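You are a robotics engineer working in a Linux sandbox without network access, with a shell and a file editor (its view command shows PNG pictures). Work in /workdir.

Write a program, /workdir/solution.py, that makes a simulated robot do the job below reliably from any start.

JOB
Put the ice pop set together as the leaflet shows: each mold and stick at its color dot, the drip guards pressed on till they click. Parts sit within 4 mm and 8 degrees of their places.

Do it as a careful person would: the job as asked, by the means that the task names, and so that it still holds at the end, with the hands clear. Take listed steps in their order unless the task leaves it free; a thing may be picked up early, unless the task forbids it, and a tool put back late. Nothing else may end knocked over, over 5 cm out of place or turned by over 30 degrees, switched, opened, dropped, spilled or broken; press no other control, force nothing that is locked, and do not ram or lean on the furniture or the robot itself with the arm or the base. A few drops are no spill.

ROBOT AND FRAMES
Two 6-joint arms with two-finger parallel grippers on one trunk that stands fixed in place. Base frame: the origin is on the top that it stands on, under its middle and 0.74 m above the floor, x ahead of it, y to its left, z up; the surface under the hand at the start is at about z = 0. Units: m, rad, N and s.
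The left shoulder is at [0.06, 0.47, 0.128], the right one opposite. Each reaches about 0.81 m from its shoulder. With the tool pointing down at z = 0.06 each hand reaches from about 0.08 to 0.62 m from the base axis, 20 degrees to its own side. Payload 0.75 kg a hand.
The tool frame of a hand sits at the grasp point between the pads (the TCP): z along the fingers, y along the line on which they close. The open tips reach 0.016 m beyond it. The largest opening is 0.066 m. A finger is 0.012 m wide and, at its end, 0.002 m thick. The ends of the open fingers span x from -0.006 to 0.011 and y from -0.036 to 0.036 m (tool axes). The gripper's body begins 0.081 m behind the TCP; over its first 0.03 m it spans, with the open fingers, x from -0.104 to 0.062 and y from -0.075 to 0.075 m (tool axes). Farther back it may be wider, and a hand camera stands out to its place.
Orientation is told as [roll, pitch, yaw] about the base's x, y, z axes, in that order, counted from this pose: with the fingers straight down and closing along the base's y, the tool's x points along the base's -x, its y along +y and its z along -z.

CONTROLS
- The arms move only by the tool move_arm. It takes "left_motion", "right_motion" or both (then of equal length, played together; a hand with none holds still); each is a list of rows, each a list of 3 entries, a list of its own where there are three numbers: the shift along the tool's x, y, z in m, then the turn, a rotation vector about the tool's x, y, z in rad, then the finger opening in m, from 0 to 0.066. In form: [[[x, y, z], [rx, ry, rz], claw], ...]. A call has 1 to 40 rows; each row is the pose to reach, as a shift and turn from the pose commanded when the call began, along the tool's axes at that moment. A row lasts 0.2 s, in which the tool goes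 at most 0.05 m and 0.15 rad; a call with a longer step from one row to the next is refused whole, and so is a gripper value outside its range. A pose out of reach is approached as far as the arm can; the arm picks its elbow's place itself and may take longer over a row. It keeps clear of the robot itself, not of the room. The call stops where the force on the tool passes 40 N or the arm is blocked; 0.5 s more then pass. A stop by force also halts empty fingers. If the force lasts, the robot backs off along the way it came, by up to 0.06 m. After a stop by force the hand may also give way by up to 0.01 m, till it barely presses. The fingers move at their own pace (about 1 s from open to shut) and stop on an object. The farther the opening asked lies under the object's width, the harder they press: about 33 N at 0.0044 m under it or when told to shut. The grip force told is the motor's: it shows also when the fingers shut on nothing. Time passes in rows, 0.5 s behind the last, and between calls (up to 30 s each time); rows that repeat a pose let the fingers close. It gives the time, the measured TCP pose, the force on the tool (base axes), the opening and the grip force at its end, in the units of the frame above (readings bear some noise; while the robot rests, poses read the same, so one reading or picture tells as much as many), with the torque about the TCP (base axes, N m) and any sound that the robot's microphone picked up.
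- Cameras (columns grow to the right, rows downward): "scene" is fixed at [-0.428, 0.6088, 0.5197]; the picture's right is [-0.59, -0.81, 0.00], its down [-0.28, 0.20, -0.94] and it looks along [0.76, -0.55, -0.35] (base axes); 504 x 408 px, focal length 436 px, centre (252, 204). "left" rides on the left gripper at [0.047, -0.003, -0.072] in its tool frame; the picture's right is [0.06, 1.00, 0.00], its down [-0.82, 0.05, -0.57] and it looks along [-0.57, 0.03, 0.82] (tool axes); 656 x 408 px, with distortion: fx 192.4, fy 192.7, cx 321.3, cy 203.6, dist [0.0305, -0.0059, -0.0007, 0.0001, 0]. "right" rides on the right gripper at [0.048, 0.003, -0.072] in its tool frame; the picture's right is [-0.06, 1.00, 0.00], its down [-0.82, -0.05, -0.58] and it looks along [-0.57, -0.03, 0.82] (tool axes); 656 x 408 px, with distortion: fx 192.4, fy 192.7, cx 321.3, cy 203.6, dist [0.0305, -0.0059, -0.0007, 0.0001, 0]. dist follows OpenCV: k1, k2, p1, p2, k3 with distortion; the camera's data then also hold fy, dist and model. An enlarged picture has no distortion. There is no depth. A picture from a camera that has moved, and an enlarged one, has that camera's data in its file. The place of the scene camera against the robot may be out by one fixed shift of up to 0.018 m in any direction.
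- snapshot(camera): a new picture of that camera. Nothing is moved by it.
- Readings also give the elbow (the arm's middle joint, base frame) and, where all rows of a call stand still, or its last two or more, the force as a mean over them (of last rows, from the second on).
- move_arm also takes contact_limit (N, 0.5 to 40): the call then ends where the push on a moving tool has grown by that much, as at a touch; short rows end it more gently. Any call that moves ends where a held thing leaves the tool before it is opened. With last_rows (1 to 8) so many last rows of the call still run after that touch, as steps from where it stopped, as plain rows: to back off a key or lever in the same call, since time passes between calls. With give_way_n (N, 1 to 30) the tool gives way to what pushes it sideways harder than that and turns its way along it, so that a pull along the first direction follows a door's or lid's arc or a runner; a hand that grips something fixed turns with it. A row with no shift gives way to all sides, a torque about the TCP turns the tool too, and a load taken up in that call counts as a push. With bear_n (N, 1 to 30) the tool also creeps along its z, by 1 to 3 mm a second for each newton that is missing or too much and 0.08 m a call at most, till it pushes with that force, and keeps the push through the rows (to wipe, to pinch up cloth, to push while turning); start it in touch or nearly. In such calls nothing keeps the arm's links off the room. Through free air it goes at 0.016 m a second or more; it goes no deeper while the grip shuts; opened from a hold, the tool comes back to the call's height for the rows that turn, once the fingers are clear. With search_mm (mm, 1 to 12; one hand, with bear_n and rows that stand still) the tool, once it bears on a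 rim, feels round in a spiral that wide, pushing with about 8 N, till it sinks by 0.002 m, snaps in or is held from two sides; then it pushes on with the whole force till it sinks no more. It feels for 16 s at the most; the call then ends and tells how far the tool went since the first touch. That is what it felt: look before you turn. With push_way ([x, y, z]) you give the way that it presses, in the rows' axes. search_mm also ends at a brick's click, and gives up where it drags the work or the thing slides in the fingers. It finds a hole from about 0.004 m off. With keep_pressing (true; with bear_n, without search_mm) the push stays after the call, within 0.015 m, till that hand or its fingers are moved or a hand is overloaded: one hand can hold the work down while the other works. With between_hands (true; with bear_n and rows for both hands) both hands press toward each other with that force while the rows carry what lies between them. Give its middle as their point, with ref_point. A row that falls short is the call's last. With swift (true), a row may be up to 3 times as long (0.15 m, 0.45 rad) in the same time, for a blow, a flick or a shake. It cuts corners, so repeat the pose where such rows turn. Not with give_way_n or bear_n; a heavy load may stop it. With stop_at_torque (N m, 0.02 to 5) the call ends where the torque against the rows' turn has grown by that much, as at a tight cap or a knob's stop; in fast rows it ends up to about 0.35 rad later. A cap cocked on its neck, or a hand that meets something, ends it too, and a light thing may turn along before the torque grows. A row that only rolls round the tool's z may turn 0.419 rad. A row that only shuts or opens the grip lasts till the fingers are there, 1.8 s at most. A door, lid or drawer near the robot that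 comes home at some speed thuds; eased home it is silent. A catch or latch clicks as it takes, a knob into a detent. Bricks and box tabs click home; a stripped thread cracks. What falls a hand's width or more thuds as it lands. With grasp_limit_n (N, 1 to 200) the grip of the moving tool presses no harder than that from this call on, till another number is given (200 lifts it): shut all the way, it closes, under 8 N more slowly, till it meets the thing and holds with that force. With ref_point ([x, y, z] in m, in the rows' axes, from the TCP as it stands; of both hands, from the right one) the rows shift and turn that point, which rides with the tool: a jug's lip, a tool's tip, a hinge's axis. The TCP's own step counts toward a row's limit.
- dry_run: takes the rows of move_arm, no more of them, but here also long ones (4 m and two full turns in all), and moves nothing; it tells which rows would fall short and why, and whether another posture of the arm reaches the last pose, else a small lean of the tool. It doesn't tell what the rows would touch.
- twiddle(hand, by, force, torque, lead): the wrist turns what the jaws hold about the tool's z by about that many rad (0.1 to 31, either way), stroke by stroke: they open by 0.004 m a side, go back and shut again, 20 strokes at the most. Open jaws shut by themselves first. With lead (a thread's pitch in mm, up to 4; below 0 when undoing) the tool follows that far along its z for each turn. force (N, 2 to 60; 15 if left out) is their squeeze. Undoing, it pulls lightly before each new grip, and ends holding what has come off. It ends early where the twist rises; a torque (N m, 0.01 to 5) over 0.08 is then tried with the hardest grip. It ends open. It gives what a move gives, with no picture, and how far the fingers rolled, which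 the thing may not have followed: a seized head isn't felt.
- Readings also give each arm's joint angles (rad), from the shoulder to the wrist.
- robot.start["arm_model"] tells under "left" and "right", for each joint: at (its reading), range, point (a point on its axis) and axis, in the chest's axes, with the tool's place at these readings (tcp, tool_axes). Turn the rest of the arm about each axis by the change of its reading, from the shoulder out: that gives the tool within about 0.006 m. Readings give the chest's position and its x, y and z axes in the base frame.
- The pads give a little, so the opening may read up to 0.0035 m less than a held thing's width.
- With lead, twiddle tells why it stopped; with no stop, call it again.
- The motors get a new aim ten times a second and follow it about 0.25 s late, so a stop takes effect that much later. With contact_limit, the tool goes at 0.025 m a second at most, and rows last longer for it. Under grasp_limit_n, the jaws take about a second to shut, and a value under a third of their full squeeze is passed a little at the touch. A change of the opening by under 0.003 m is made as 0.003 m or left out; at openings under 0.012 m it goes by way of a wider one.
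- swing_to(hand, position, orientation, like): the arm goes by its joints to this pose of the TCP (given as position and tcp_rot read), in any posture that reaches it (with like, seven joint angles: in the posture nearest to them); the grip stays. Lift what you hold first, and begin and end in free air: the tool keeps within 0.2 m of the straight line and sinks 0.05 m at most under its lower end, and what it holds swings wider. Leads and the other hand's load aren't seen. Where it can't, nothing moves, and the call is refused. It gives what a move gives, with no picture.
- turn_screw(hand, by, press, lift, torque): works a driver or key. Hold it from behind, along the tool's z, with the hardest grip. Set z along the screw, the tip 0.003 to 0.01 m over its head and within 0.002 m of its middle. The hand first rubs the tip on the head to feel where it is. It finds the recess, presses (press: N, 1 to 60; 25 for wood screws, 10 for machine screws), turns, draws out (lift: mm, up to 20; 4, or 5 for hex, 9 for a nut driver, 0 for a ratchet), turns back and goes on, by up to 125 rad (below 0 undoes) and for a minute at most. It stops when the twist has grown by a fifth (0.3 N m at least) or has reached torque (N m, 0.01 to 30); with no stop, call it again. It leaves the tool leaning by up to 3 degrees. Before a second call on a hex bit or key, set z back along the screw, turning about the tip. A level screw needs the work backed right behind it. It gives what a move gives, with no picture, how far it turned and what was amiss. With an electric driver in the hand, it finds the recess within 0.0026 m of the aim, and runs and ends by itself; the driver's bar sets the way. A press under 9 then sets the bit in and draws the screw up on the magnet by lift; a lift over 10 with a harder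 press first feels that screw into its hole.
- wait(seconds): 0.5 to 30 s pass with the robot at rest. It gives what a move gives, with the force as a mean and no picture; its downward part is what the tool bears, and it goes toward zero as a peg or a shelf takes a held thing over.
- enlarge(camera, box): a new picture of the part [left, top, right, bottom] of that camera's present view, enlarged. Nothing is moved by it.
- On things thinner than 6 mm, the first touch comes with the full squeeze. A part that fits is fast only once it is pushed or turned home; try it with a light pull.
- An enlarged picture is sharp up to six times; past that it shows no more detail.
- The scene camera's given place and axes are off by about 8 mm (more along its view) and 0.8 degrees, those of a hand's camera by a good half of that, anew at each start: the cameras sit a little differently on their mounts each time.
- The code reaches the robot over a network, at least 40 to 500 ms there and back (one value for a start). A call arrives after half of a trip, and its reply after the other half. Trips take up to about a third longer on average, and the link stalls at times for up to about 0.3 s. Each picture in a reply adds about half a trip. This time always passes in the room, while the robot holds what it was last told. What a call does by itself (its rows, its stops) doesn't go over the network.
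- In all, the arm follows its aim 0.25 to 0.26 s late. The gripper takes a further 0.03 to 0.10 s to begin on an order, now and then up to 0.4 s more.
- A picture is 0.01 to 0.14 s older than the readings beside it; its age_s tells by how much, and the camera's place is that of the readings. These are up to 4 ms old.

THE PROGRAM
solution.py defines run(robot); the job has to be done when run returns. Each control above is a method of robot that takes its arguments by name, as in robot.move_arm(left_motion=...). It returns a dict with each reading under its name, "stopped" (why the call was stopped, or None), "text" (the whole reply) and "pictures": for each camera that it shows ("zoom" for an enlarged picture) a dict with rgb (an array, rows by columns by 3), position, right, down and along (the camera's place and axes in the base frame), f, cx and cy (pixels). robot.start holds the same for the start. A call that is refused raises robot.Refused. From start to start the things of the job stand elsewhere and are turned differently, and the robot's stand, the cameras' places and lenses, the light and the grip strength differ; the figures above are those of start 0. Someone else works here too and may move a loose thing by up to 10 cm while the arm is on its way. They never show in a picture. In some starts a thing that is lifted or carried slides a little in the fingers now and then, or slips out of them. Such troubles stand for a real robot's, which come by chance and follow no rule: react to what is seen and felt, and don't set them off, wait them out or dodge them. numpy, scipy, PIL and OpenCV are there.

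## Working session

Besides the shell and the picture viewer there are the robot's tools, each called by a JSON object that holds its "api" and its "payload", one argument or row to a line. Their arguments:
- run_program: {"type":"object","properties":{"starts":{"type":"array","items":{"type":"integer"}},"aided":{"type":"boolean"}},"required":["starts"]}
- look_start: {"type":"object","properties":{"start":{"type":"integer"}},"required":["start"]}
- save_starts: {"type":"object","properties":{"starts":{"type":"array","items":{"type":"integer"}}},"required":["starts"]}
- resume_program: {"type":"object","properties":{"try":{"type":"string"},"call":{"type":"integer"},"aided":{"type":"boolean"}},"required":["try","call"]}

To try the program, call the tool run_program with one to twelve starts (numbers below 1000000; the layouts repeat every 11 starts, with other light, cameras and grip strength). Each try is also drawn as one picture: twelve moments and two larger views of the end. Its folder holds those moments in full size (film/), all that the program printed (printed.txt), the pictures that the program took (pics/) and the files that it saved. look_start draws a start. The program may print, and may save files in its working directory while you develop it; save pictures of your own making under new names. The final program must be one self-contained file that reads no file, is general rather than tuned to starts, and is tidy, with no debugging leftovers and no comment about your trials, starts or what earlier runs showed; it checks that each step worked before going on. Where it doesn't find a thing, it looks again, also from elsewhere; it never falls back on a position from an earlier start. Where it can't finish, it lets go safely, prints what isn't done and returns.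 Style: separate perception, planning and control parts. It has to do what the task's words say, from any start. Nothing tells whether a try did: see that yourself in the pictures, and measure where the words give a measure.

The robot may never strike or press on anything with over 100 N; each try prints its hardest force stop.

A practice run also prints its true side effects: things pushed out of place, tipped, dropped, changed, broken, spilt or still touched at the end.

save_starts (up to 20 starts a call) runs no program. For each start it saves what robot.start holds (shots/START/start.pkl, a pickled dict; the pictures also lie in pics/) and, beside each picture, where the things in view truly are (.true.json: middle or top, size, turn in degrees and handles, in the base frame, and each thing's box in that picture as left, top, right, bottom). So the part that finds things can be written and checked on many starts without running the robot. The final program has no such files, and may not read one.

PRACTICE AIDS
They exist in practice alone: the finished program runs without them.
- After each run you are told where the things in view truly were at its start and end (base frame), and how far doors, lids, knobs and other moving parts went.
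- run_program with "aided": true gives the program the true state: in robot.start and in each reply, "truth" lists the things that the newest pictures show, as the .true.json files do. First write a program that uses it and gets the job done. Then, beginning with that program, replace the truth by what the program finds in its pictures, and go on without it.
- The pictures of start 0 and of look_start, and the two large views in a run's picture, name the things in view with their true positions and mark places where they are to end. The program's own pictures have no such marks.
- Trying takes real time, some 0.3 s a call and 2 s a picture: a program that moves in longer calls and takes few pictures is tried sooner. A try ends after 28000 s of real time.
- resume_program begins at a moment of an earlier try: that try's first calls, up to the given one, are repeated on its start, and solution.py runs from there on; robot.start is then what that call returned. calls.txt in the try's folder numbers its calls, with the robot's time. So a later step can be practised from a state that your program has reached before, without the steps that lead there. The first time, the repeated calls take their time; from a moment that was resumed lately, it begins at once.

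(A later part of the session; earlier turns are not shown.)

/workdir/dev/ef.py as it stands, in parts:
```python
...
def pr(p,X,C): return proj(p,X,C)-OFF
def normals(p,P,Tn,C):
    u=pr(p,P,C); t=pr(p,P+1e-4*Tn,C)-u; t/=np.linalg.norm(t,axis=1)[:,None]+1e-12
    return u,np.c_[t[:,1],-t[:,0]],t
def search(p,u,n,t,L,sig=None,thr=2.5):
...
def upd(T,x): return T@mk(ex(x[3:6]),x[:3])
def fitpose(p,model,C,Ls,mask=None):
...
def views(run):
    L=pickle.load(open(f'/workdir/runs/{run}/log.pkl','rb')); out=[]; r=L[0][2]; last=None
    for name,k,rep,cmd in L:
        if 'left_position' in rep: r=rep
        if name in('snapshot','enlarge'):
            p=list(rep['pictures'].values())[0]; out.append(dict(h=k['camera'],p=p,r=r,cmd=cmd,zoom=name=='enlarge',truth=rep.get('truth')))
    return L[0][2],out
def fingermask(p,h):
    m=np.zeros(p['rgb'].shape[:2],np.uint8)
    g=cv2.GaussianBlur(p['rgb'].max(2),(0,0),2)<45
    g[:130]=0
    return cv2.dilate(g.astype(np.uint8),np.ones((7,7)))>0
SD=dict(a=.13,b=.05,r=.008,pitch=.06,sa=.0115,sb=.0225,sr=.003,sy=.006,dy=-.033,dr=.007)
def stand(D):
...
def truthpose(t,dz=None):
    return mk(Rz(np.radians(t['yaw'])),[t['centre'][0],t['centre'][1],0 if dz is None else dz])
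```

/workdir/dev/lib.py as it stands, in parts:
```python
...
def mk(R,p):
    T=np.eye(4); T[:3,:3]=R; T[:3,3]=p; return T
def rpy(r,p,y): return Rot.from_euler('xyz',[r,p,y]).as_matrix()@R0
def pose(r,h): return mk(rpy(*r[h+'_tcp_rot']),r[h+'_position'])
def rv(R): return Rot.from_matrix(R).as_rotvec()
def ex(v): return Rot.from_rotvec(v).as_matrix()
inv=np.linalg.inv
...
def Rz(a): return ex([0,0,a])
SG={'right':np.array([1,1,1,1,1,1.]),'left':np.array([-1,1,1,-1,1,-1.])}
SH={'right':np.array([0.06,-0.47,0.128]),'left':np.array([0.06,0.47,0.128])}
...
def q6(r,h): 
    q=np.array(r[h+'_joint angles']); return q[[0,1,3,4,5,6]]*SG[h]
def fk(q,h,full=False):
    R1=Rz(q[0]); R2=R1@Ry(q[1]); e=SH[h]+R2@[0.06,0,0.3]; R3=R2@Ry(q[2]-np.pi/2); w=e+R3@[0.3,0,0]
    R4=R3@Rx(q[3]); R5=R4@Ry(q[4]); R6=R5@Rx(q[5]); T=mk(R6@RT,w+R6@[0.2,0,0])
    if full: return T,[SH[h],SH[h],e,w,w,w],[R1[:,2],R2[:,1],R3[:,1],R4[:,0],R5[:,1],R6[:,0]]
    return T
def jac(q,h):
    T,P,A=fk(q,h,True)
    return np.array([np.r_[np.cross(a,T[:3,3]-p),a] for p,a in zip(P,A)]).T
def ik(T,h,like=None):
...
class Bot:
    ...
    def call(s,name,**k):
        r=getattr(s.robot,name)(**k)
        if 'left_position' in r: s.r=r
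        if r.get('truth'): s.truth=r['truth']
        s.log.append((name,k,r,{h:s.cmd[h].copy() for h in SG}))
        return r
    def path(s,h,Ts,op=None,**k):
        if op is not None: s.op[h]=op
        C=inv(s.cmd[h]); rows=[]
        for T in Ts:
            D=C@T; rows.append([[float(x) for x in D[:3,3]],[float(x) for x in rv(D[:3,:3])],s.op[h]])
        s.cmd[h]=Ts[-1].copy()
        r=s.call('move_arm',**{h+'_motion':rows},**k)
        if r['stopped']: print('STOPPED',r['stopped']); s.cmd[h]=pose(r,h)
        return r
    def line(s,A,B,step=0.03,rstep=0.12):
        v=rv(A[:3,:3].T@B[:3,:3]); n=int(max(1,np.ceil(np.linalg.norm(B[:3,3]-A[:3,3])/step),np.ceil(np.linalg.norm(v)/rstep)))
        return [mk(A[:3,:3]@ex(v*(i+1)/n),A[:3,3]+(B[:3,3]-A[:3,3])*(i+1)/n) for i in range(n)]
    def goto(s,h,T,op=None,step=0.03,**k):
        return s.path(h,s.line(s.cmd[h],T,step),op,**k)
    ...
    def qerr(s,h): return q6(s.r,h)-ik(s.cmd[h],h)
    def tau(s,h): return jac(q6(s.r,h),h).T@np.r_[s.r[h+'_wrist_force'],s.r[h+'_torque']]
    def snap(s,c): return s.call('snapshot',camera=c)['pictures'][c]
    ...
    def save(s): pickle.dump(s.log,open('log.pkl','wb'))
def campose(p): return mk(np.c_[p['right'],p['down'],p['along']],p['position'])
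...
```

View /workdir/pics/a.png

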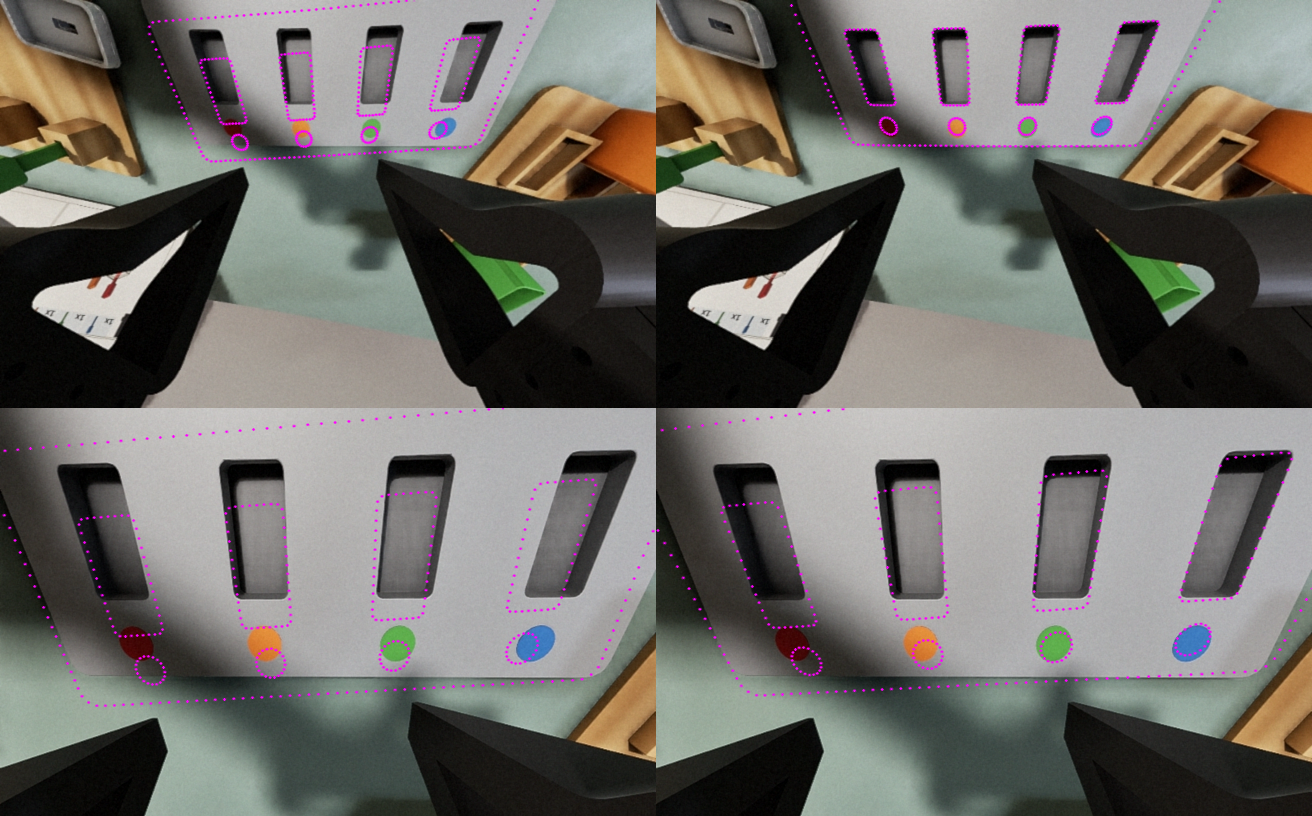

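```bash
cd /workdir/dev; cat >> ef.py <<'E'
def edt(p):
    if 'edt' not in p:
        im=cv2.GaussianBlur(p['rgb'],(0,0),1.0)
        e=np.max([cv2.Canny(im[...,k],20,45) for k in range(3)],0)
        p['edt']=cv2.distanceTransform((e==0).astype(np.uint8),cv2.DIST_L2,3)
    return p['edt']
def rotsearch(p,model,C,mask,top=6,rng=0.16,step=0.012):
    P,Tn,vis=model(C[:3,3]); P=P[vis][::2]; D=np.minimum(edt(p),4); D=np.where(mask,2.2,D)
    Y=(P-C[:3,3])@C[:3,:3]; Y=Y[Y[:,2]>0.03]; ax=Y.mean(0); ax/=np.linalg.norm(ax); e1=np.cross(ax,[0,1,0]); e1/=np.linalg.norm(e1); e2=np.cross(ax,e1)
    g=np.arange(-rng,rng+1e-9,step); W=np.array([a*e1+b*e2+c*ax for a in g for b in g for c in np.arange(-.12,.121,.03)])
    Rs=Rot.from_rotvec(W).as_matrix(); Z=np.einsum('kij,nj->kni',Rs,Y).reshape(-1,3)
    u=np.round(pr(p,Z,np.eye(4))).astype(int); H,Wd=D.shape
    ok=(u[:,0]>=0)&(u[:,0]<Wd)&(u[:,1]>=0)&(u[:,1]<H)
    c=np.where(ok,D[np.clip(u[:,1],0,H-1),np.clip(u[:,0],0,Wd-1)],2.4).reshape(len(W),-1).mean(1)
    out=[];used=[]
    for i in np.argsort(c):
        if all(np.linalg.norm(W[i]-w)>0.04 for w in used):
            used.append(W[i]); out.append(C@mk(Rs[i].T,[0,0,0]))
            if len(out)>=top: break
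    return out
def bundle(items,mkmodel,D,free,Ls=(3,2,2)):
    D=dict(D)
    for L in Ls:
        obs=[]
        for it in items:
            p,C=it['p'],it['C']; P,Tn,vis=mkmodel(D)(C[:3,3]); vis=vis&(((P-C[:3,3])@C[:3,2])>0.02)
            u,n,t=normals(p,P[vis],Tn[vis],C); d,ok,g=search(p,u,n,t,L)
            if it.get('mask') is not None:
                m=it['mask']; ok&=~m[np.clip(u[:,1].round().astype(int),0,m.shape[0]-1),np.clip(u[:,0].round().astype(int),0,m.shape[1]-1)]
            obs.append((np.flatnonzero(vis)[ok],(u+d[:,None]*n)[ok],n[ok]))
        for gn in range(4):
            nf=len(free); N=nf+6*len(items); H=np.zeros((N,N)); g=np.zeros(N); rs=[]
            for j,(it,(idx,tg,n)) in enumerate(zip(items,obs)):
                C=it['C']; p=it['p']; P=mkmodel(D)(C[:3,3])[0][idx]
                f=lambda P,C:((pr(p,P,C)-tg)*n).sum(1)
                r=f(P,C); J=[]
                for k in free:
                    E=dict(D); E[k]+=1e-6; J.append((f(mkmodel(E)(C[:3,3])[0][idx],C)-r)/1e-6)
                for k in range(6): J.append((f(P,inv(upd(inv(C),np.eye(6)[k]*1e-6)))-r)/1e-6)
                J=np.array(J).T; w=1/(1+(r/(0.2*L))**2); ii=np.r_[np.arange(nf),nf+6*j+np.arange(6)]
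                H[np.ix_(ii,ii)]+=J.T@(J*w[:,None]); g[ii]+=J.T@(w*r); rs.append(r)
            x=-np.linalg.solve(H+np.eye(N)*1e1,g)
            for i,k in enumerate(free): D[k]+=x[i]
            for j,it in enumerate(items): it['C']=inv(upd(inv(it['C']),x[nf+6*j:nf+6*j+6]))
        sd=np.sqrt(np.diag(np.linalg.inv(H+np.eye(N)*1e1)))[:nf]*0.3
        print('med',np.round(np.median(np.abs(np.concatenate(rs))),3),{k:'%.2f(%.2f)'%(D[k]*1000,s*1000) for k,s in zip(free,sd)})
    return D
E
cat > t2.py <<'E'
from ef import *
SD.update(pitch=.062,sa=.012,sb=.023,dy=-.034,dr=.0075)
items=[]
for run in ['006_start0','006_start3']:
    st,V=views(run)
    S=truthpose([t for t in st['truth'] if t['name']=='ice pop stand'][0])
    for v in V:
        p=v['p']; m=fingermask(p,v['h']); C0=inv(S)@campose(p)
        u=pr(p,[[0,0,0.]],C0)[0]
        if not(0<u[0]<656 and 0<u[1]<250): continue
        best=max([fitpose(p,stand(SD),C,[6,4,3,2],m) for C in rotsearch(p,stand(SD),C0,m,3)],key=lambda r:r[1])
        v.update(C=best[0],n=best[1],e=best[2],mask=m,S=S,run=run)
        if best[1]>150 and best[2]<0.4: items.append(v)
        print(best[1],round(best[2],2),end=' | ')
print(len(items))
D=bundle(items,stand,SD,['b','r','pitch','sa','sb','sr','sy','dy','dr'])
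for v in items: v['p']={k:x for k,x in v['p'].items() if k not in('f32','edt')}
pickle.dump((D,items),open('standviews.pkl','wb'))
E
time python3 t2.py
```

```text
170 0.19 | 250 0.21 | 177 0.17 | 307 0.15 | 138 0.25 | 264 0.18 | 222 0.23 | 252 0.19 | 280 0.18 | 163 0.29 | 239 0.22 | 318 0.15 | 271 0.27 | 192 0.18 | 285 0.16 | 271 0.21 | 235 0.21 | 226 0.19 | 310 0.18 | 215 0.23 | 236 0.12 | 269 0.14 | 249 0.19 | 304 0.16 | 289 0.16 | 292 0.15 | 211 0.18 | 244 0.16 | 146 0.25 | 162 0.23 | 254 0.13 | 263 0.25 | 232 0.19 | 247 0.17 | 195 0.11 | 232 0.22 | 184 0.19 | 226 0.19 | 249 0.21 | 238 0.22 | 195 0.22 | 269 0.18 | 245 0.21 | 284 0.25 | 273 0.14 | 285 0.2 | 264 0.2 | 232 0.18 | 189 0.2 | 258 0.22 | 270 0.16 | 224 0.18 | 235 0.14 | 169 0.26 | 172 0.2 | 223 0.17 | 269 0.17 | 99 0.18 | 237 0.23 | 298 0.22 | 252 0.17 | 271 0.23 | 259 0.27 | 289 0.21 | 286 0.22 | 213 0.22 | 281 0.22 | 217 0.32 | 269 0.22 | 279 0.22 | 203 0.28 | 247 0.2 | 298 0.2 | 225 0.22 | 281 0.33 | 213 0.26 | 161 0.33 | 240 0.25 | 303 0.25 | 197 0.29 | 297 0.18 | 193 0.31 | 290 0.23 | 308 0.25 | 275 0.24 | 333 0.22 | 116 0.19 | 205 0.17 | 262 0.13 | 200 0.22 | 269 0.15 | 202 0.12 | 235 0.12 | 263 0.18 | 174 0.17 | 280 0.15 | 293 0.13 | 264 0.21 | 217 0.19 | 256 0.15 | 260 0.2 | 216 0.17 | 269 0.18 | 217 0.17 | 197 0.15 | 279 0.12 | 223 0.16 | 214 0.16 | 210 0.2 | 258 0.24 | 250 0.18 | 232 0.14 | 298 0.11 | 212 0.14 | 287 0.19 | 111
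med 0.117 {'b': '49.91(0.01)', 'r': '9.07(0.06)', 'pitch': '62.05(0.01)', 'sa': '11.89(0.00)', 'sb': '22.83(0.01)', 'sr': '4.64(0.03)', 'sy': '8.06(0.01)', 'dy': '-33.99(0.01)', 'dr': '7.78(0.00)'}
med 0.108 {'b': '49.91(0.01)', 'r': '9.09(0.07)', 'pitch': '62.05(0.01)', 'sa': '11.91(0.00)', 'sb': '22.84(0.01)', 'sr': '4.54(0.03)', 'sy': '8.06(0.01)', 'dy': '-33.98(0.01)', 'dr': '7.78(0.00)'}
med 0.108 {'b': '49.91(0.01)', 'r': '9.09(0.07)', 'pitch': '62.05(0.01)', 'sa': '11.90(0.00)', 'sb': '22.84(0.01)', 'sr': '4.51(0.03)', 'sy': '8.06(0.01)', 'dy': '-33.98(0.01)', 'dr': '7.78(0.00)'}/workdir/dev/ef.py:95: RuntimeWarning: invalid value encountered in cast
  u=np.round(pr(p,Z,np.eye(4))).astype(int); H,Wd=D.shape

real	0m39.109s
user	0m49.883s
sys	0m2.569s
```

```bash
cd /workdir/dev; cat > t3.py <<'E'
from ef import *
np.set_printoptions(precision=2,suppress=True,linewidth=170)
D,items=pickle.load(open('standviews.pkl','rb'))
def grav(q,h):
    T,P,A=fk(q,h,True); out=np.zeros(6)
    ms=[(1,0.8,(P[1]+P[2])/2+(P[2]-P[1])*0.18),(2,0.32,P[2]+(P[3]-P[2])*0.35),(3,0.41,P[2]+(P[3]-P[2])*0.83),(4,0.11,P[3]+T[:3,2]*0.046),(5,0.5,P[3]+T[:3,2]*0.11-T[:3,0]*0.01)]
    for k,m,c in ms:
        for j in range(k+1): out[j]+=np.cross(c-P[j],[0,0,-9.81*m])@A[j]
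    return out
for run in ['006_start0','006_start3']:
  st=pickle.load(open(f'/workdir/runs/{run}/log.pkl','rb'))[0][2]
  I=[v for v in items if v['run']==run]
  X0={h:inv(fk(np.array(st['arm_model'][h]['at'])[[0,1,3,4,5,6]]*SG[h],h))@campose(st['pictures'][h]) for h in SG}
  for v in I:
      v['q']=ik(campose(v['p'])@inv(X0[v['h']]),v['h']); v['g']=grav(v['q'],v['h'])
      v['sg']=np.sign(v['q']-ik(v['cmd'][v['h']],v['h'])-np.array([.002,.016,0,-.005,.001,.002]))
  for mode in ['raw','off','off+cam','off+cam+g','off+cam+g+sg','off+cam+g+sg+base']:
    def res(x):
        S=I[0]['S']@mk(Rz(x[2]),[x[0],x[1],0]); out=[]
        for v in I:
            y=x[3+30*(v['h']=='left'):][:30]; q=v['q'].copy(); X=X0[v['h']]; B=np.eye(4)
            if 'off' in mode: q=q+y[:6]
            if 'cam' in mode: X=upd(X,y[6:12])
            if '+g' in mode: q=q+y[12:18]*v['g']
            if 'sg' in mode: q=q+y[18:24]*np.tanh(v['g']/0.05)
            if 'base' in mode: B=mk(np.eye(3),SH[v['h']])@upd(B,y[24:30])@mk(np.eye(3),-SH[v['h']])
            E=inv(B@fk(q,v['h'])@X)@S@v['C']; out.append(np.r_[E[:3,3]*1000,np.degrees(rv(E[:3,:3]))*3])
        return np.r_[np.ravel(out),x[:2]/0.0005,x[2]/0.005,x[3:]/0.05]
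    s=least_squares(res,np.zeros(63),loss='soft_l1',x_scale=0.01); r=s.fun[:6*len(I)].reshape(-1,6)
    print(run,mode,'rms mm',np.sqrt((r[:,:3]**2).mean(0)),'deg',np.sqrt((r[:,3:]**2).mean(0))/3)
    if mode in('off+cam','off+cam+g','off+cam+g+sg+base'):
        for k,h in enumerate(['right','left']):
            y=s.x[3+30*k:][:30]; print('   ',h,'off',np.degrees(y[:6]),'cam',y[6:9]*1000,np.degrees(y[9:12]),'g',np.degrees(y[12:18]) if '+g' in mode else '', *(['sg',np.degrees(y[18:24]),'base',y[24:27]*1000,np.degrees(y[27:30])] if 'sg' in mode else []))
E
time python3 t3.py
```

```text
006_start0 raw rms mm [8.02 6.36 5.92] deg [2.81 2.2  2.16]
006_start0 off rms mm [7.82 5.22 4.38] deg [0.5  0.3  0.19]
006_start0 off+cam rms mm [6.37 4.04 3.46] deg [0.18 0.12 0.12]
    right off [ 0.8   0.46 -0.29 -3.25  0.5  -0.46] cam [ 4.13 -0.46 -0.35] [-0.62  0.52 -0.21] g 
    left off [ 1.42  0.36 -0.44 -4.76 -0.03  0.45] cam [1.47 4.23 7.04] [ 0.18 -0.24  0.38] g 
006_start0 off+cam+g rms mm [6.36 4.05 3.41] deg [0.16 0.12 0.12]
    right off [ 0.87  0.5  -2.06 -3.28  0.54 -0.44] cam [ 4.09 -0.58 -0.17] [-0.62  0.51 -0.19] g [ 0.    0.01  0.52 -0.02  0.36 -0.18]
    left off [ 1.42  0.   -0.98 -4.71 -0.08  0.44] cam [1.36 4.21 6.9 ] [ 0.19 -0.23  0.37] g [-0.    0.05  0.22 -0.25 -0.1   0.52]
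006_start0 off+cam+g+sg rms mm [6.36 4.06 3.4 ] deg [0.17 0.12 0.12]
006_start0 off+cam+g+sg+base rms mm [6.31 4.   3.39] deg [0.13 0.09 0.08]
    right off [ 0.6   0.17  0.04 -3.04  0.45 -0.48] cam [ 4.08 -0.37 -0.29] [-0.64  0.54 -0.22] g [-0.    0.   -0.07  0.18  0.34 -0.  ] sg [-0.    0.17  0.04 -0.03  0.   -0.11] base [3.27 3.09 0.19] [-0.17 -0.24  0.6 ]
    left off [ 0.96  0.2   0.07 -5.05 -0.2   0.48] cam [1.27 3.66 7.4 ] [ 0.11 -0.3   0.36] g [-0.    0.01 -0.06  0.1   0.33  0.01] sg [ 0.    0.2   0.07  0.   -0.02 -0.02] base [-3.44  2.62  1.22] [-0.03 -0.47  0.96]
006_start3 raw rms mm [3.3  2.71 3.57] deg [1.01 1.09 0.72]
006_start3 off rms mm [2.42 1.61 1.13] deg [0.23 0.19 0.16]
006_start3 off+cam rms mm [0.97 0.97 0.48] deg [0.15 0.13 0.11]
    right off [ 0.71 -0.3   0.15 -1.07 -0.76  1.28] cam [ 4.48 -0.58 -2.83] [-0.28 -0.68  1.  ] g 
    left off [ 0.37  0.34 -0.26  0.34  1.54  0.39] cam [ 1.2  -1.16  1.48] [ 0.03 -0.05  0.44] g 
006_start3 off+cam+g rms mm [0.94 0.97 0.5 ] deg [0.14 0.13 0.11]
    right off [ 0.68 -0.4   0.86 -1.05 -0.77  1.27] cam [ 4.44 -0.6  -2.81] [-0.3  -0.68  0.99] g [ 0.    0.01 -0.2   0.23  0.12  0.54]
    left off [ 0.35  0.56 -0.62  0.37  1.51  0.38] cam [ 1.18 -1.06  1.35] [ 0.06 -0.05  0.43] g [ 0.   -0.02  0.08 -0.25  0.06  0.15]
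006_start3 off+cam+g+sg rms mm [0.94 0.97 0.5 ] deg [0.14 0.13 0.11]
006_start3 off+cam+g+sg+base rms mm [0.87 0.78 0.45] deg [0.12 0.12 0.11]
    right off [ 0.18 -0.05  0.26 -1.25 -0.81  1.23] cam [ 4.49 -1.07 -1.72] [-0.29 -0.68  0.95] g [-0.    0.04 -0.03  1.14  0.7   0.01] sg [ 0.   -0.05  0.26 -0.06 -0.02  0.08] base [-2.63  1.03  0.88] [0.73 0.01 0.18]
    left off [ 0.05  0.16 -0.1   0.2   1.48  0.38] cam [ 1.19 -1.1   1.12] [ 0.03 -0.08  0.41] g [ 0.   -0.02 -0.01 -0.24  0.06 -0.02] sg [-0.    0.16 -0.1  -0.01 -0.02 -0.02] base [ 3.82 -0.3   0.21] [ 0.27 -0.12  0.05]
real	0m46.450s
user	0m59.298s
sys	0m0.084s
```

```bash
cd /workdir/dev; cat > t3.py <<'E'
from ef import *
np.set_printoptions(precision=2,suppress=True,linewidth=170)
D,items=pickle.load(open('standviews.pkl','rb'))
def grav(q,h):
    T,P,A=fk(q,h,True); out=np.zeros(6)
    ms=[(1,0.8,(P[1]+P[2])/2+(P[2]-P[1])*0.18),(2,0.32,P[2]+(P[3]-P[2])*0.35),(3,0.41,P[2]+(P[3]-P[2])*0.83),(4,0.11,P[3]+T[:3,2]*0.046),(5,0.5,P[3]+T[:3,2]*0.11-T[:3,0]*0.01)]
    for k,m,c in ms:
        for j in range(k+1): out[j]+=np.cross(c-P[j],[0,0,-9.81*m])@A[j]
    return out
for run in ['006_start0','006_start3']:
  st=pickle.load(open(f'/workdir/runs/{run}/log.pkl','rb'))[0][2]
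  I=[v for v in items if v['run']==run and np.linalg.norm((v['S']@v['C']-campose(v['p']))[:3,3])<0.03]
  X0={h:inv(fk(np.array(st['arm_model'][h]['at'])[[0,1,3,4,5,6]]*SG[h],h))@campose(st['pictures'][h]) for h in SG}
  pq={}
  for v in I:
      v['q']=ik(campose(v['p'])@inv(X0[v['h']]),v['h']); v['g']=grav(v['q'],v['h'])
      v['dir']=np.tanh((v['q']-pq.get(v['h'],v['q']))/0.02); pq[v['h']]=v['q']
  print(len(I))
  for mode in ['off+cam','off+cam+g','off+cam+dir','off+cam+sg','off+cam+base','off+cam+sin','off+cam+g+dir+base']:
    def res(x):
        S=I[0]['S']@mk(Rz(x[2]),[x[0],x[1],0]); out=[]
        for v in I:
            y=x[3+30*(v['h']=='left'):][:30]; q=v['q'].copy(); X=X0[v['h']]; B=np.eye(4)
            if 'off' in mode: q=q+y[:6]
            if 'cam' in mode: X=upd(X,y[6:12])
            if '+g' in mode: q=q+y[12:18]*v['g']
            if 'sg' in mode: q=q+y[18:24]*np.tanh(v['g']/0.05)
            if 'dir' in mode: q=q+y[18:24]*v['dir']
            if 'sin' in mode: q=q+y[18:24]*np.sin(v['q'])+y[12:18]*np.cos(v['q'])
            if 'base' in mode: B=mk(np.eye(3),SH[v['h']])@upd(B,y[24:30])@mk(np.eye(3),-SH[v['h']])
            E=inv(B@fk(q,v['h'])@X)@S@v['C']; out.append(np.r_[E[:3,3]*1000,np.degrees(rv(E[:3,:3]))*4])
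        return np.r_[np.ravel(out),x[:2]/0.0005,x[2]/0.005,x[3:]/0.05]
    s=least_squares(res,np.zeros(63),loss='soft_l1',x_scale=0.01,max_nfev=12); r=s.fun[:6*len(I)].reshape(-1,6)
    print(run,mode,'cost %.0f'%s.cost,'mad mm',np.median(np.abs(r[:,:3]),0)*1.48,'deg',np.median(np.abs(r[:,3:]),0)*1.48/4)
    if mode in('off+cam+g+dir+base',):
        for k,h in enumerate(['right','left']):
            y=s.x[3+30*k:][:30]; print('   ',h,'off',np.degrees(y[:6]),'cam',y[6:9]*1000,np.degrees(y[9:12]),'g',np.degrees(y[12:18]),'dir',np.degrees(y[18:24]),'base',y[24:27]*1000,np.degrees(y[27:30]))
E
time python3 t3.py
```

```text
54
006_start0 off+cam cost 58 mad mm [0.5  0.98 0.4 ] deg [0.17 0.12 0.09]
006_start0 off+cam+g cost 117 mad mm [0.49 0.9  0.57] deg [0.37 0.16 0.21]
006_start0 off+cam+dir cost 55 mad mm [0.47 0.88 0.42] deg [0.15 0.12 0.1 ]
006_start0 off+cam+sg cost 56 mad mm [0.54 0.89 0.44] deg [0.15 0.1  0.09]
006_start0 off+cam+base cost 29 mad mm [0.35 0.54 0.41] deg [0.1  0.07 0.06]
006_start0 off+cam+sin cost 51 mad mm [0.39 0.81 0.51] deg [0.15 0.1  0.12]
006_start0 off+cam+g+dir+base cost 139 mad mm [0.55 0.64 0.43] deg [0.56 0.24 0.26]
    right off [ 0.28  0.36  0.07 -2.79  0.41 -0.47] cam [ 4.1  -0.22 -0.14] [-0.57  0.53 -0.21] g [ 0.    0.01 -0.11  0.09 -0.05 -0.01] dir [-0.05 -0.02  0.04  0.05 -0.03 -0.05] base [-1.26  4.22 -0.17] [-0.15 -0.15  0.28]
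    left off [ 0.59 -0.28 -0.12 -4.23 -0.28  0.51] cam [1.21 3.5  7.74] [ 0.66 -0.28  0.43] g [ 0.    0.14 -0.   -0.45  0.16  0.02] dir [ 0.05 -0.03  0.03  0.24  0.06  0.08] base [0.16 4.81 4.13] [-0.08  0.08  0.59]
56
006_start3 off+cam cost 64 mad mm [0.67 0.9  0.51] deg [0.14 0.12 0.09]
006_start3 off+cam+g cost 61 mad mm [0.6  0.78 0.56] deg [0.15 0.11 0.08]
006_start3 off+cam+dir cost 62 mad mm [0.62 0.8  0.43] deg [0.11 0.11 0.1 ]
006_start3 off+cam+sg cost 63 mad mm [0.66 0.91 0.53] deg [0.17 0.1  0.1 ]
006_start3 off+cam+base cost 51 mad mm [0.63 0.69 0.44] deg [0.13 0.11 0.08]
006_start3 off+cam+sin cost 59 mad mm [0.47 1.01 0.45] deg [0.14 0.11 0.1 ]
006_start3 off+cam+g+dir+base cost 47 mad mm [0.44 0.73 0.32] deg [0.1  0.09 0.09]
    right off [ 0.17 -0.22  0.55 -1.21 -0.78  1.21] cam [ 4.43 -1.21 -1.59] [-0.3  -0.68  0.93] g [ 0.    0.04 -0.04  1.01  0.55  0.56] dir [ 0.04 -0.02  0.02  0.04  0.02  0.01] base [-2.66  1.09  0.98] [0.65 0.04 0.17]
    left off [ 0.04  0.37 -0.29  0.2   1.47  0.38] cam [ 1.18 -1.08  1.07] [ 0.03 -0.08  0.41] g [ 0.   -0.02  0.01 -0.36 -0.1  -0.15] dir [-0.02  0.01  0.01 -0.03 -0.   -0.  ] base [ 3.73 -0.14  0.36] [ 0.28 -0.11  0.04]
real	0m55.658s
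user	1m9.916s
sys	0m0.116s
```

```bash
cd /workdir/dev
cat > t4.py <<'E'
from ef import *
import matplotlib; matplotlib.use('Agg'); import matplotlib.pyplot as plt
exec(open('t3.py').read().split("D,items=")[1].split('\n',1)[1].split('for run')[0])
fig,ax=plt.subplots(4,6,figsize=(20,10))
for k,(run,h) in enumerate([(r,h) for r in ['006_start0','006_start3'] for h in SG]):
    L=pickle.load(open(f'/workdir/runs/{run}/log.pkl','rb')); pq=None; R=[]
    for name,kw,rep,cmd in L:
        if name=='move_arm' and h+'_motion' in kw:
            q=q6(rep,h); qc=ik(cmd[h],h)
            if pq is not None: R.append(np.r_[q-qc,qc-pq,grav(q,h)])
            pq=qc
    R=np.array(R)
    for j in range(6):
        ax[k,j].scatter(R[:,12+j] if j else np.arange(len(R)),R[:,j],c=np.clip(R[:,6+j],-.1,.1),cmap='coolwarm'); ax[k,j].grid(); ax[k,j].set_title(f'{run} {h} j{j}')
plt.tight_layout(); plt.savefig('/workdir/pics/a.png',dpi=80)
E
python3 t4.py
```

```text
Traceback (most recent call last):
  File "/workdir/dev/t4.py", line 2, in <module>
    import matplotlib; matplotlib.use('Agg'); import matplotlib.pyplot as plt
    ^^^^^^^^^^^^^^^^^
ModuleNotFoundError: No module named 'matplotlib'
```

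View /workdir/pics/a.png

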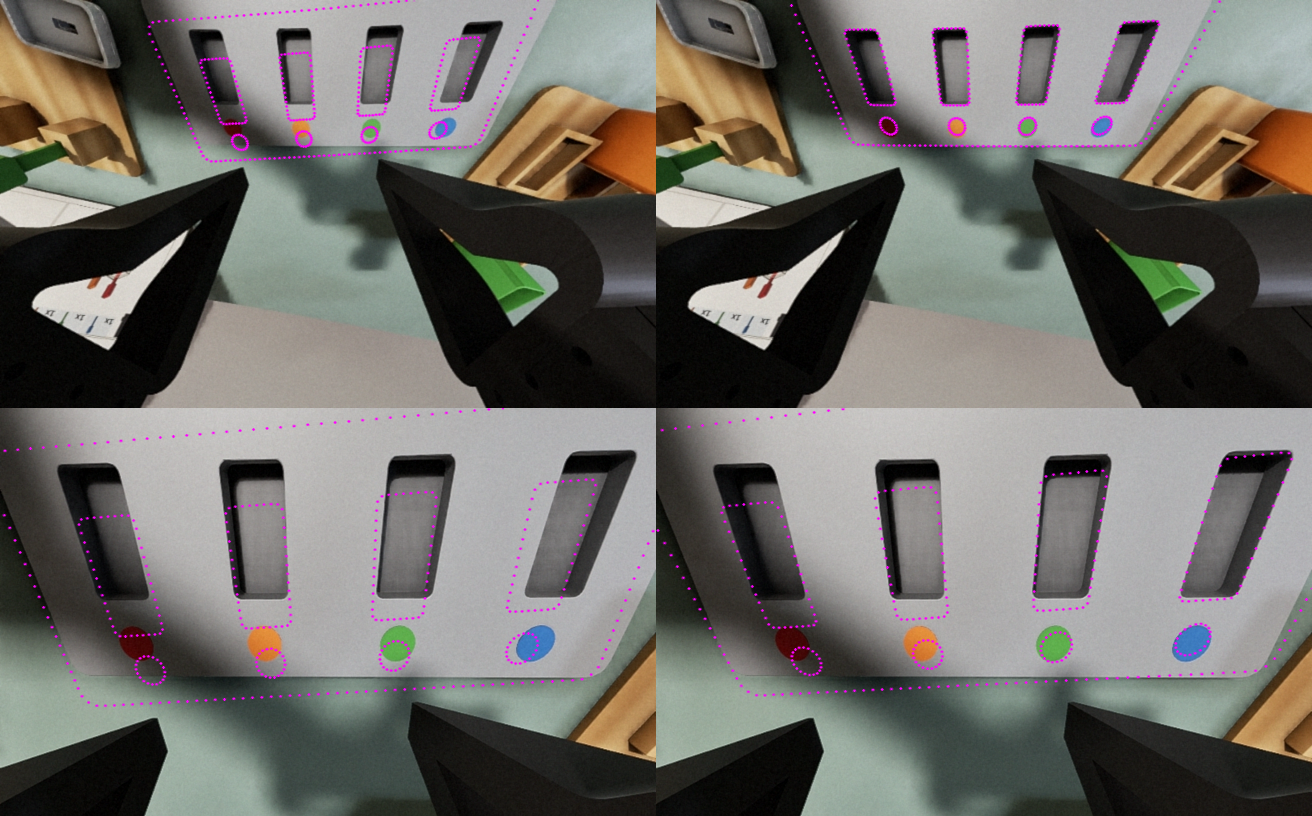

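```bash
cd /workdir/dev; cat > plot.py <<'E'
import numpy as np, cv2
def panel(series,title='',size=(300,210),line=False):
    W,H=size; im=np.full((H,W,3),255,np.uint8)
    X=np.concatenate([np.ravel(s[0]) for s in series]); Y=np.concatenate([np.ravel(s[1]) for s in series])
    x0,x1,y0,y1=X.min(),X.max()+1e-9,Y.min(),Y.max()+1e-9
    f=lambda x,y:(int(45+(x-x0)/(x1-x0)*(W-55)),int(H-20-(y-y0)/(y1-y0)*(H-40)))
    for t in np.linspace(0,1,5):
        y=y0+t*(y1-y0); cv2.line(im,f(x0,y),f(x1,y),(220,220,220)); cv2.putText(im,'%.3g'%y,(0,f(x0,y)[1]+3),0,.33,(0,0,0))
        x=x0+t*(x1-x0); cv2.putText(im,'%.3g'%x,(f(x,y0)[0]-12,H-5),0,.33,(0,0,0))
    for x,y,c in series:
        pts=[f(a,b) for a,b in zip(x,y)]
        for p in pts: cv2.circle(im,p,2,c,-1)
        if line: cv2.polylines(im,[np.array(pts)],False,c)
    cv2.putText(im,title,(50,12),0,.4,(0,0,0)); return im
def grid(ims,cols,out='/workdir/pics/a.png'):
    H=max(i.shape[0] for i in ims); W=max(i.shape[1] for i in ims)
    ims=[np.pad(i,((0,H-i.shape[0]),(0,W-i.shape[1]),(0,0))) for i in ims]
    ims=ims+[np.zeros_like(ims[0])]*(-len(ims)%cols)
    cv2.imwrite(out,np.vstack([np.hstack(ims[i:i+cols]) for i in range(0,len(ims),cols)])[...,::-1])
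E
cat > t4.py <<'E'
from ef import *
from plot import *
exec(open('t3.py').read().split("D,items=")[1].split('\n',1)[1].split('for run')[0])
ims=[]
for k,(run,h) in enumerate([(r,h) for r in ['006_start0','006_start3'] for h in SG]):
    L=pickle.load(open(f'/workdir/runs/{run}/log.pkl','rb')); pq=None; R=[]
    for name,kw,rep,cmd in L:
        if name=='move_arm' and h+'_motion' in kw:
            q=q6(rep,h); qc=ik(cmd[h],h)
            if pq is not None: R.append(np.r_[q-qc,qc-pq,grav(q,h)])
            pq=qc
    R=np.array(R)
    for j in range(6):
        x=R[:,12+j] if j in(1,2,3,4) else np.arange(len(R)); m=R[:,6+j]>0
        ims.append(panel([(x[m],R[m,j],(255,0,0)),(x[~m],R[~m,j],(0,0,255))],f'{run} {h} j{j}'))
grid(ims,6)
E
python3 t4.py
```

```text
(no output)
```

View /workdir/pics/a.png

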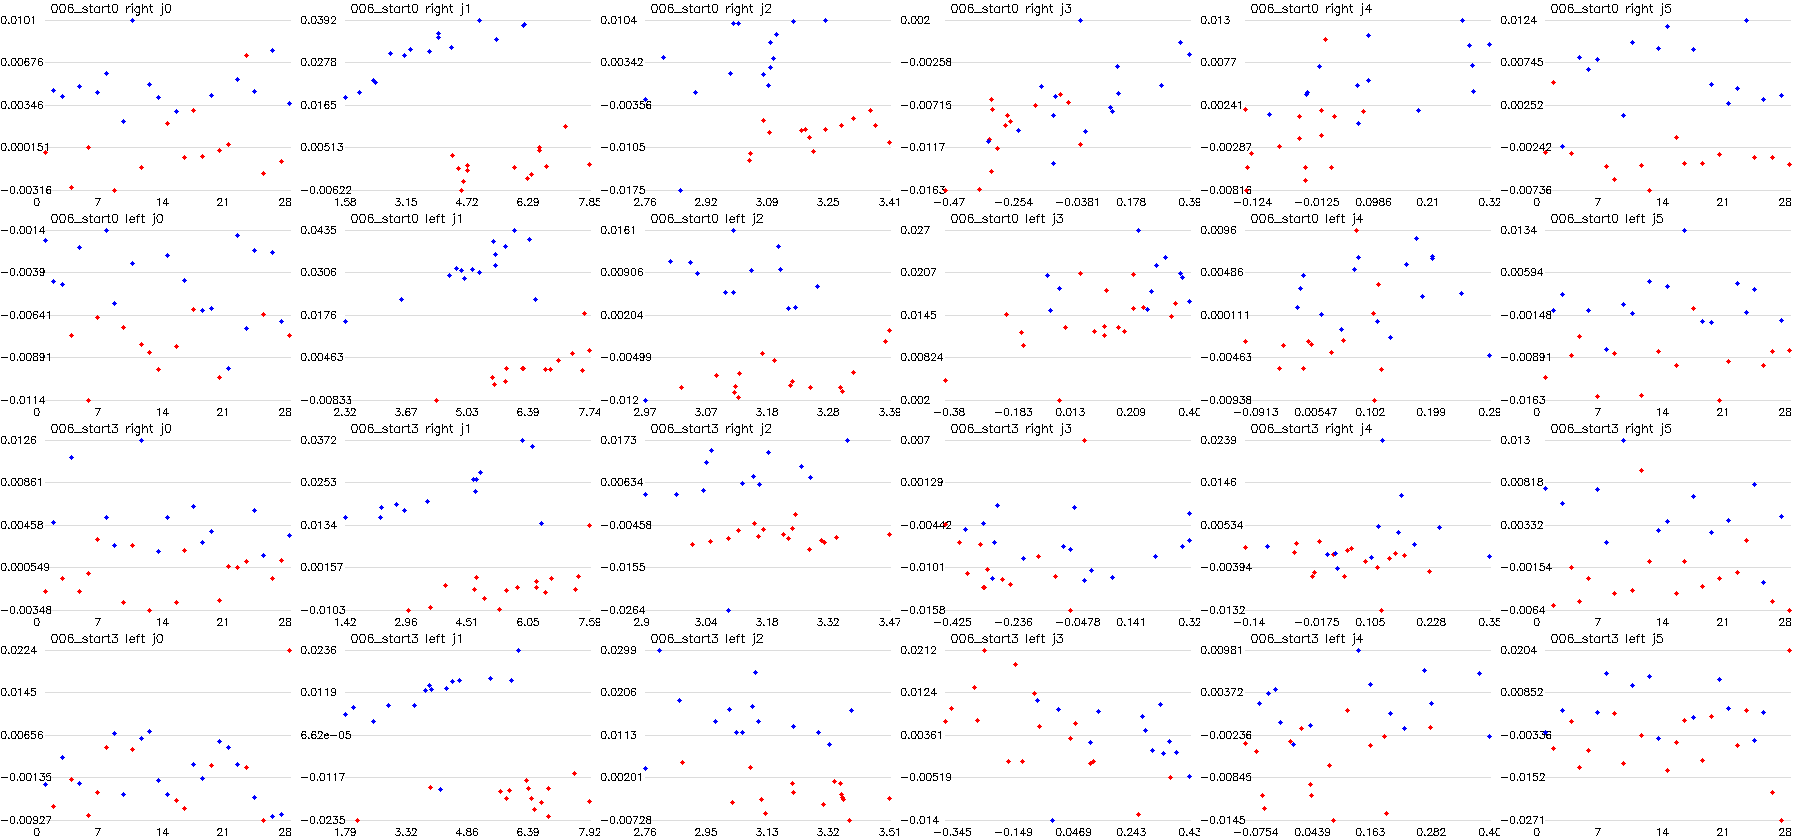

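```bash
cd /workdir/dev; cat >> lib.py <<'E'
def grav(q,h):
    T,P,A=fk(q,h,True); out=np.zeros(6)
    ms=[(1,0.8,(P[1]+P[2])/2+(P[2]-P[1])*0.18),(2,0.32,P[2]+(P[3]-P[2])*0.35),(3,0.41,P[2]+(P[3]-P[2])*0.83),(4,0.11,P[3]+T[:3,2]*0.046),(5,0.5,P[3]+T[:3,2]*0.11-T[:3,0]*0.01)]
    for k,m,c in ms:
        for j in range(k+1): out[j]+=np.cross(c-P[j],[0,0,-9.81*m])@A[j]
    return out
class Ctl:
    def __init__(s,b,h):
        s.b=b; s.h=h; s.c=np.array([0,-0.008,0,0,0,0.]); s.scale=np.ones(6)
    def half(s,q):
        g=grav(q,s.h); return s.scale*np.array([.0022,0.009+0.0012*g[1],.006,.0015,.002,.003])
    def sag(s,q): return np.array([0,-0.0025*(grav(q,s.h)[1]-4),0,0,0,0])
    def q(s):
        q=q6(s.b.r,s.h); J=jac(q,s.h)[:3]; e=np.array(s.b.r[s.h+'_position'])-fk(q,s.h)[:3,3]
        return q+J.T@np.linalg.solve(J@J.T+np.eye(3)*0.02,e)
    def run(s,qs,hold=2,center=True,**k):
        q=s.q(); q0=q.copy(); d=np.zeros(6); rows=[]
        for x in qs:
            mv=np.abs(x-q)>0.0004; d=np.where(mv,np.sign(x-q),d); q=np.where(mv,x,q)
            rows.append(x+s.c+s.sag(x)+d*s.half(x))
        rows+=[rows[-1]]*hold
        if center: rows.append(x+s.c+s.sag(x))
        r=s.b.path(s.h,[fk(x,s.h) for x in rows],**k)
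        e=qs[-1]-s.q(); s.c+=np.where(d!=0,e,0)*0.7
        return e,d
    def to(s,T,step=0.02,**k):
        A=fk(s.q(),s.h); v=rv(A[:3,:3].T@T[:3,:3]); L=max(np.linalg.norm(T[:3,3]-A[:3,3])/step,np.linalg.norm(v)/0.08); n=int(np.ceil(L*1.3))+1
        f=[1-(1-(i+1)/n)**1.3 for i in range(n)]
        return s.run([ik(mk(A[:3,:3]@ex(v*t),A[:3,3]+(T[:3,3]-A[:3,3])*t),s.h) for t in f],**k)
E
cd ..; cat > solution.py <<'E'
import sys; sys.path.insert(0,'/workdir/dev')
from lib import *
np.set_printoptions(precision=1,suppress=True,linewidth=150)
def run(robot):
    b=Bot(robot); h='right'; c=Ctl(b,h); rng=np.random.default_rng(1)
    def go(T,tag,**k):
        e,d=c.to(T,**k); print(tag,'err mm',(pose(b.r,h)-T)[:3,3]*1000,'qe',e*1000,'d',d.astype(int),'tau',b.tau(h)[:3],'F',b.r[h+'_wrist_force'])
    for base in [mk(rpy(0,0,0.3),[0.24,-0.08,0.15]),mk(rpy(0,0,0),[0.26,-0.32,0.18])]:
        go(base,'big  '); go(base,'again'); go(base,'again')
        T=base.copy()
        for i in range(8):
            T[:3,3]+=rng.normal(size=3)*0.0015; go(T,'small')
        for i in range(3):
            T[2,3]-=0.01; go(T,'down ')
        T[2,3]+=0.05; go(T,'up   ')
        b.call('wait',seconds=5); print('wait',(pose(b.r,h)-T)[:3,3]*1000)
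    T=mk(rpy(0,0,0.3),[0.34,-0.06,0.15]); go(T,'big'); b.op[h]=0.0
    T=mk(rpy(0,0,0.3),[0.33,-0.06,0.03]); go(T,'big'); b.snap(h)
    np.set_printoptions(precision=2)
    for i in range(12):
        C=b.cmd[h].copy(); C[2,3]-=0.004; r=b.path(h,[C,C]); b.snap(h)
        print('press cmd',C[:3,3]*1000,'at',np.array(r[h+'_position'])*1000,'qerr',b.qerr(h)*1000,'tau',b.tau(h),r[h+'_wrist_force'])
        if r['stopped'] or np.linalg.norm(r[h+'_wrist_force'])>30: break
    T[2,3]=0.1; b.goto(h,T)
    b.save()
E
```

```text
(no output)
```

{"api": "run_program", "payload": {
  "starts": [0],
  "aided": true
}}

```text
start 0: the program ran to its end; ended at 88 s after 56 calls; force stops 0; side effects: none; picture: runs/007_start0/film.png
truly, at the start (base frame, m): ice pop stand middle [0.239, -0.045, 0.009], turned 107.0 degrees; ice pop mold middle [0.472, 0.3, 0.012], turned -170.0 degrees; ice pop stick middle [0.35, -0.318, 0.064], turned -90.0 degrees; ice pop mold middle [0.216, 0.189, 0.053], turned 94.0 degrees; ice pop stick middle [0.35, -0.444, 0.064], turned -90.0 degrees; ice pop mold middle [0.352, 0.158, 0.053], turned -90.0 degrees; ice pop stick middle [0.35, -0.256, 0.064], turned -90.0 degrees; ice pop mold middle [0.275, 0.279, 0.053], turned -139.0 degrees; ice pop stick middle [0.35, -0.382, 0.064], turned -90.0 degrees; drip guard middle [0.262, -0.239, 0.017], turned -179.0 degrees; drip guard middle [0.245, -0.319, 0.017], turned -90.0 degrees; drip guard middle [0.285, -0.392, 0.017], turned -124.0 degrees; drip guard middle [0.201, -0.481, 0.013], turned -109.0 degrees; stick board middle [0.295, -0.35, 0.022], turned -90.0 degrees; leaflet middle [0.554, -0.396, 0.133], turned -89.0 degrees; mold board middle [0.3, 0.2,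 0.012], turned -90.0 degrees
truly, at the end (base frame, m): ice pop stand middle [0.239, -0.045, 0.009], turned 107.0 degrees; ice pop mold middle [0.472, 0.3, 0.012], turned -170.0 degrees; ice pop stick middle [0.35, -0.318, 0.064], turned -90.0 degrees; ice pop mold middle [0.216, 0.189, 0.053], turned 94.0 degrees; ice pop stick middle [0.35, -0.444, 0.064], turned -90.0 degrees; ice pop mold middle [0.352, 0.158, 0.053], turned -90.0 degrees; ice pop stick middle [0.35, -0.256, 0.064], turned -90.0 degrees; ice pop mold middle [0.275, 0.279, 0.053], turned -139.0 degrees; ice pop stick middle [0.35, -0.382, 0.064], turned -90.0 degrees; drip guard middle [0.262, -0.239, 0.017], turned -179.0 degrees; drip guard middle [0.245, -0.319, 0.017], turned -90.0 degrees; drip guard middle [0.285, -0.392, 0.017], turned -124.0 degrees; drip guard middle [0.201, -0.481, 0.013], turned -109.0 degrees; mold board middle [0.3, 0.2, 0.012], turned -90.0 degrees; stick board middle [0.295, -0.35, 0.022], turned -90.0 degrees; leaflet middle [0.554, -0.396, 0.133], turned -89.0 degrees
6 -0.5 -0.8] d [-1 -1  1  1 -1 -1] tau [ 0.2  0.  -2.5] F [6.1, 5.4, 2.2]
down  err mm [-0.4 -0.5  1.2] qe [ 4.2  3.4  1.1 -3.8 -3.5  6.2] d [ 1  1  1  1 -1 -1] tau [ 0.2  0.  -0.4] F [0.4, 1.5, 0.5]
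down  err mm [-0.2 -0.5  0.2] qe [ 0.4  2.4 -1.6  1.4  0.7  1.2] d [ 1  1  1 -1 -1  1] tau [-0.2 -0.3 -1.2] F [2.7, 1.1, 1.8]
down  err mm [-0.6 -0.1  0.9] qe [ 0.9  2.6  0.6 -2.2 -2.6  1.2] d [ 1  1  1  1 -1  1] tau [ 0.4 -0.2 -1. ] F [1.1, 2.8, 1.6]
up    err mm [ 0.2  0.1 -1.6] qe [-3.  -2.3 -3.6  3.7  5.  -5.8] d [ 1 -1 -1 -1  1  1] tau [0.2 0.8 1.2] F [-0.9, 0.2, -4.2]
wait [ 0.6  0.2 -0.9]
big err mm [ 0.5 -1.2  1.3] qe [ 1.1 -1.2  6.1  2.8 -9.8  1.6] d [ 1  1 -1  1  1 -1] tau [0.1 1.7 2.7] F [-4.4, -5.9, -4.1]
big err mm [1.  0.  0.2] qe [ 0.5 -3.3  6.3  3.  -4.8  0.4] d [ 1  1  1  1 -1  1] tau [-0.1  0.3  0.3] F [-0.3, -0.8, -0.5]
press cmd [330.93 -57.86  34.01] at [331.7 -59.3  29.5] qerr [  1.09  16.42 -11.46  -9.32  10.78   1.6 ] tau [-0.08 -1.56 -2.57  0.03 -1.13  0.03] [3.9, 5.7, 2.3]
press cmd [330.93 -57.86  30.01] at [332.  -58.6  28.3] qerr [  1.09  10.98 -11.32  -9.35  12.07   1.67] tau [-0.22 -0.87 -1.54 -0.05 -0.63  0.02] [2.8, 3.5, 1.4]
press cmd [330.93 -57.86  26.01] at [332.2 -58.3  26.2] qerr [ 1.09  5.42 -8.98 -9.38 10.29  1.75] tau [-0.1  -1.9  -1.83 -0.02 -0.41  0.01] [2.0, 2.7, 3.7]
press cmd [330.93 -57.86  22.01] at [332.2 -57.8  24.5] qerr [  1.09   2.74 -11.45  -9.41  11.44   1.82] tau [ 0.06 -1.85 -1.62  0.08 -0.29  0.03] [1.3, 2.3, 3.7]
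press cmd [330.93 -57.86  18.01] at [332.3 -57.8  20.3] qerr [  1.09   2.95 -10.72  -9.44  11.51   1.89] tau [ 0.02 -2.18 -1.9   0.07 -0.35  0.03] [1.6, 2.6, 4.3]
press cmd [330.93 -57.86  14.01] at [332.3 -57.8  18.7] qerr [  1.09  -1.97 -11.8   -9.47  16.51   1.96] tau [ 0.15 -5.02 -3.13  0.15 -0.04  0.02] [0.7, 1.7, 10.5]
press cmd [330.93 -57.86  10.01] at [332.3 -57.8  18.6] qerr [  1.09  -8.   -15.69  -9.5   24.43   2.03] tau [-0.03 -8.89 -5.4   0.01  0.03 -0.06] [1.6, 2.1, 18.7]
press cmd [330.93 -57.86   6.01] at [332.3 -57.9  18.5] qerr [  1.09 -17.15 -13.39  -9.54  29.28   2.11] tau [  0.02 -10.35  -5.22   0.06   0.8   -0.02] [-0.6, -0.9, 22.6]
press cmd [330.93 -57.86   2.01] at [332.3 -57.9  18.5] qerr [  1.09 -25.41 -13.9   -9.57  33.05   2.18] tau [  0.37 -11.61  -4.98   0.17   1.55  -0.02] [-3.1, -3.4, 26.1]
press cmd [330.93 -57.86  -1.99] at [332.2 -57.9  18.5] qerr [  1.09 -33.79 -15.22  -9.6   39.74   2.25] tau [  0.38 -13.28  -5.47   0.22   1.96  -0.05] [-3.9, -4.7, 30.1]
```

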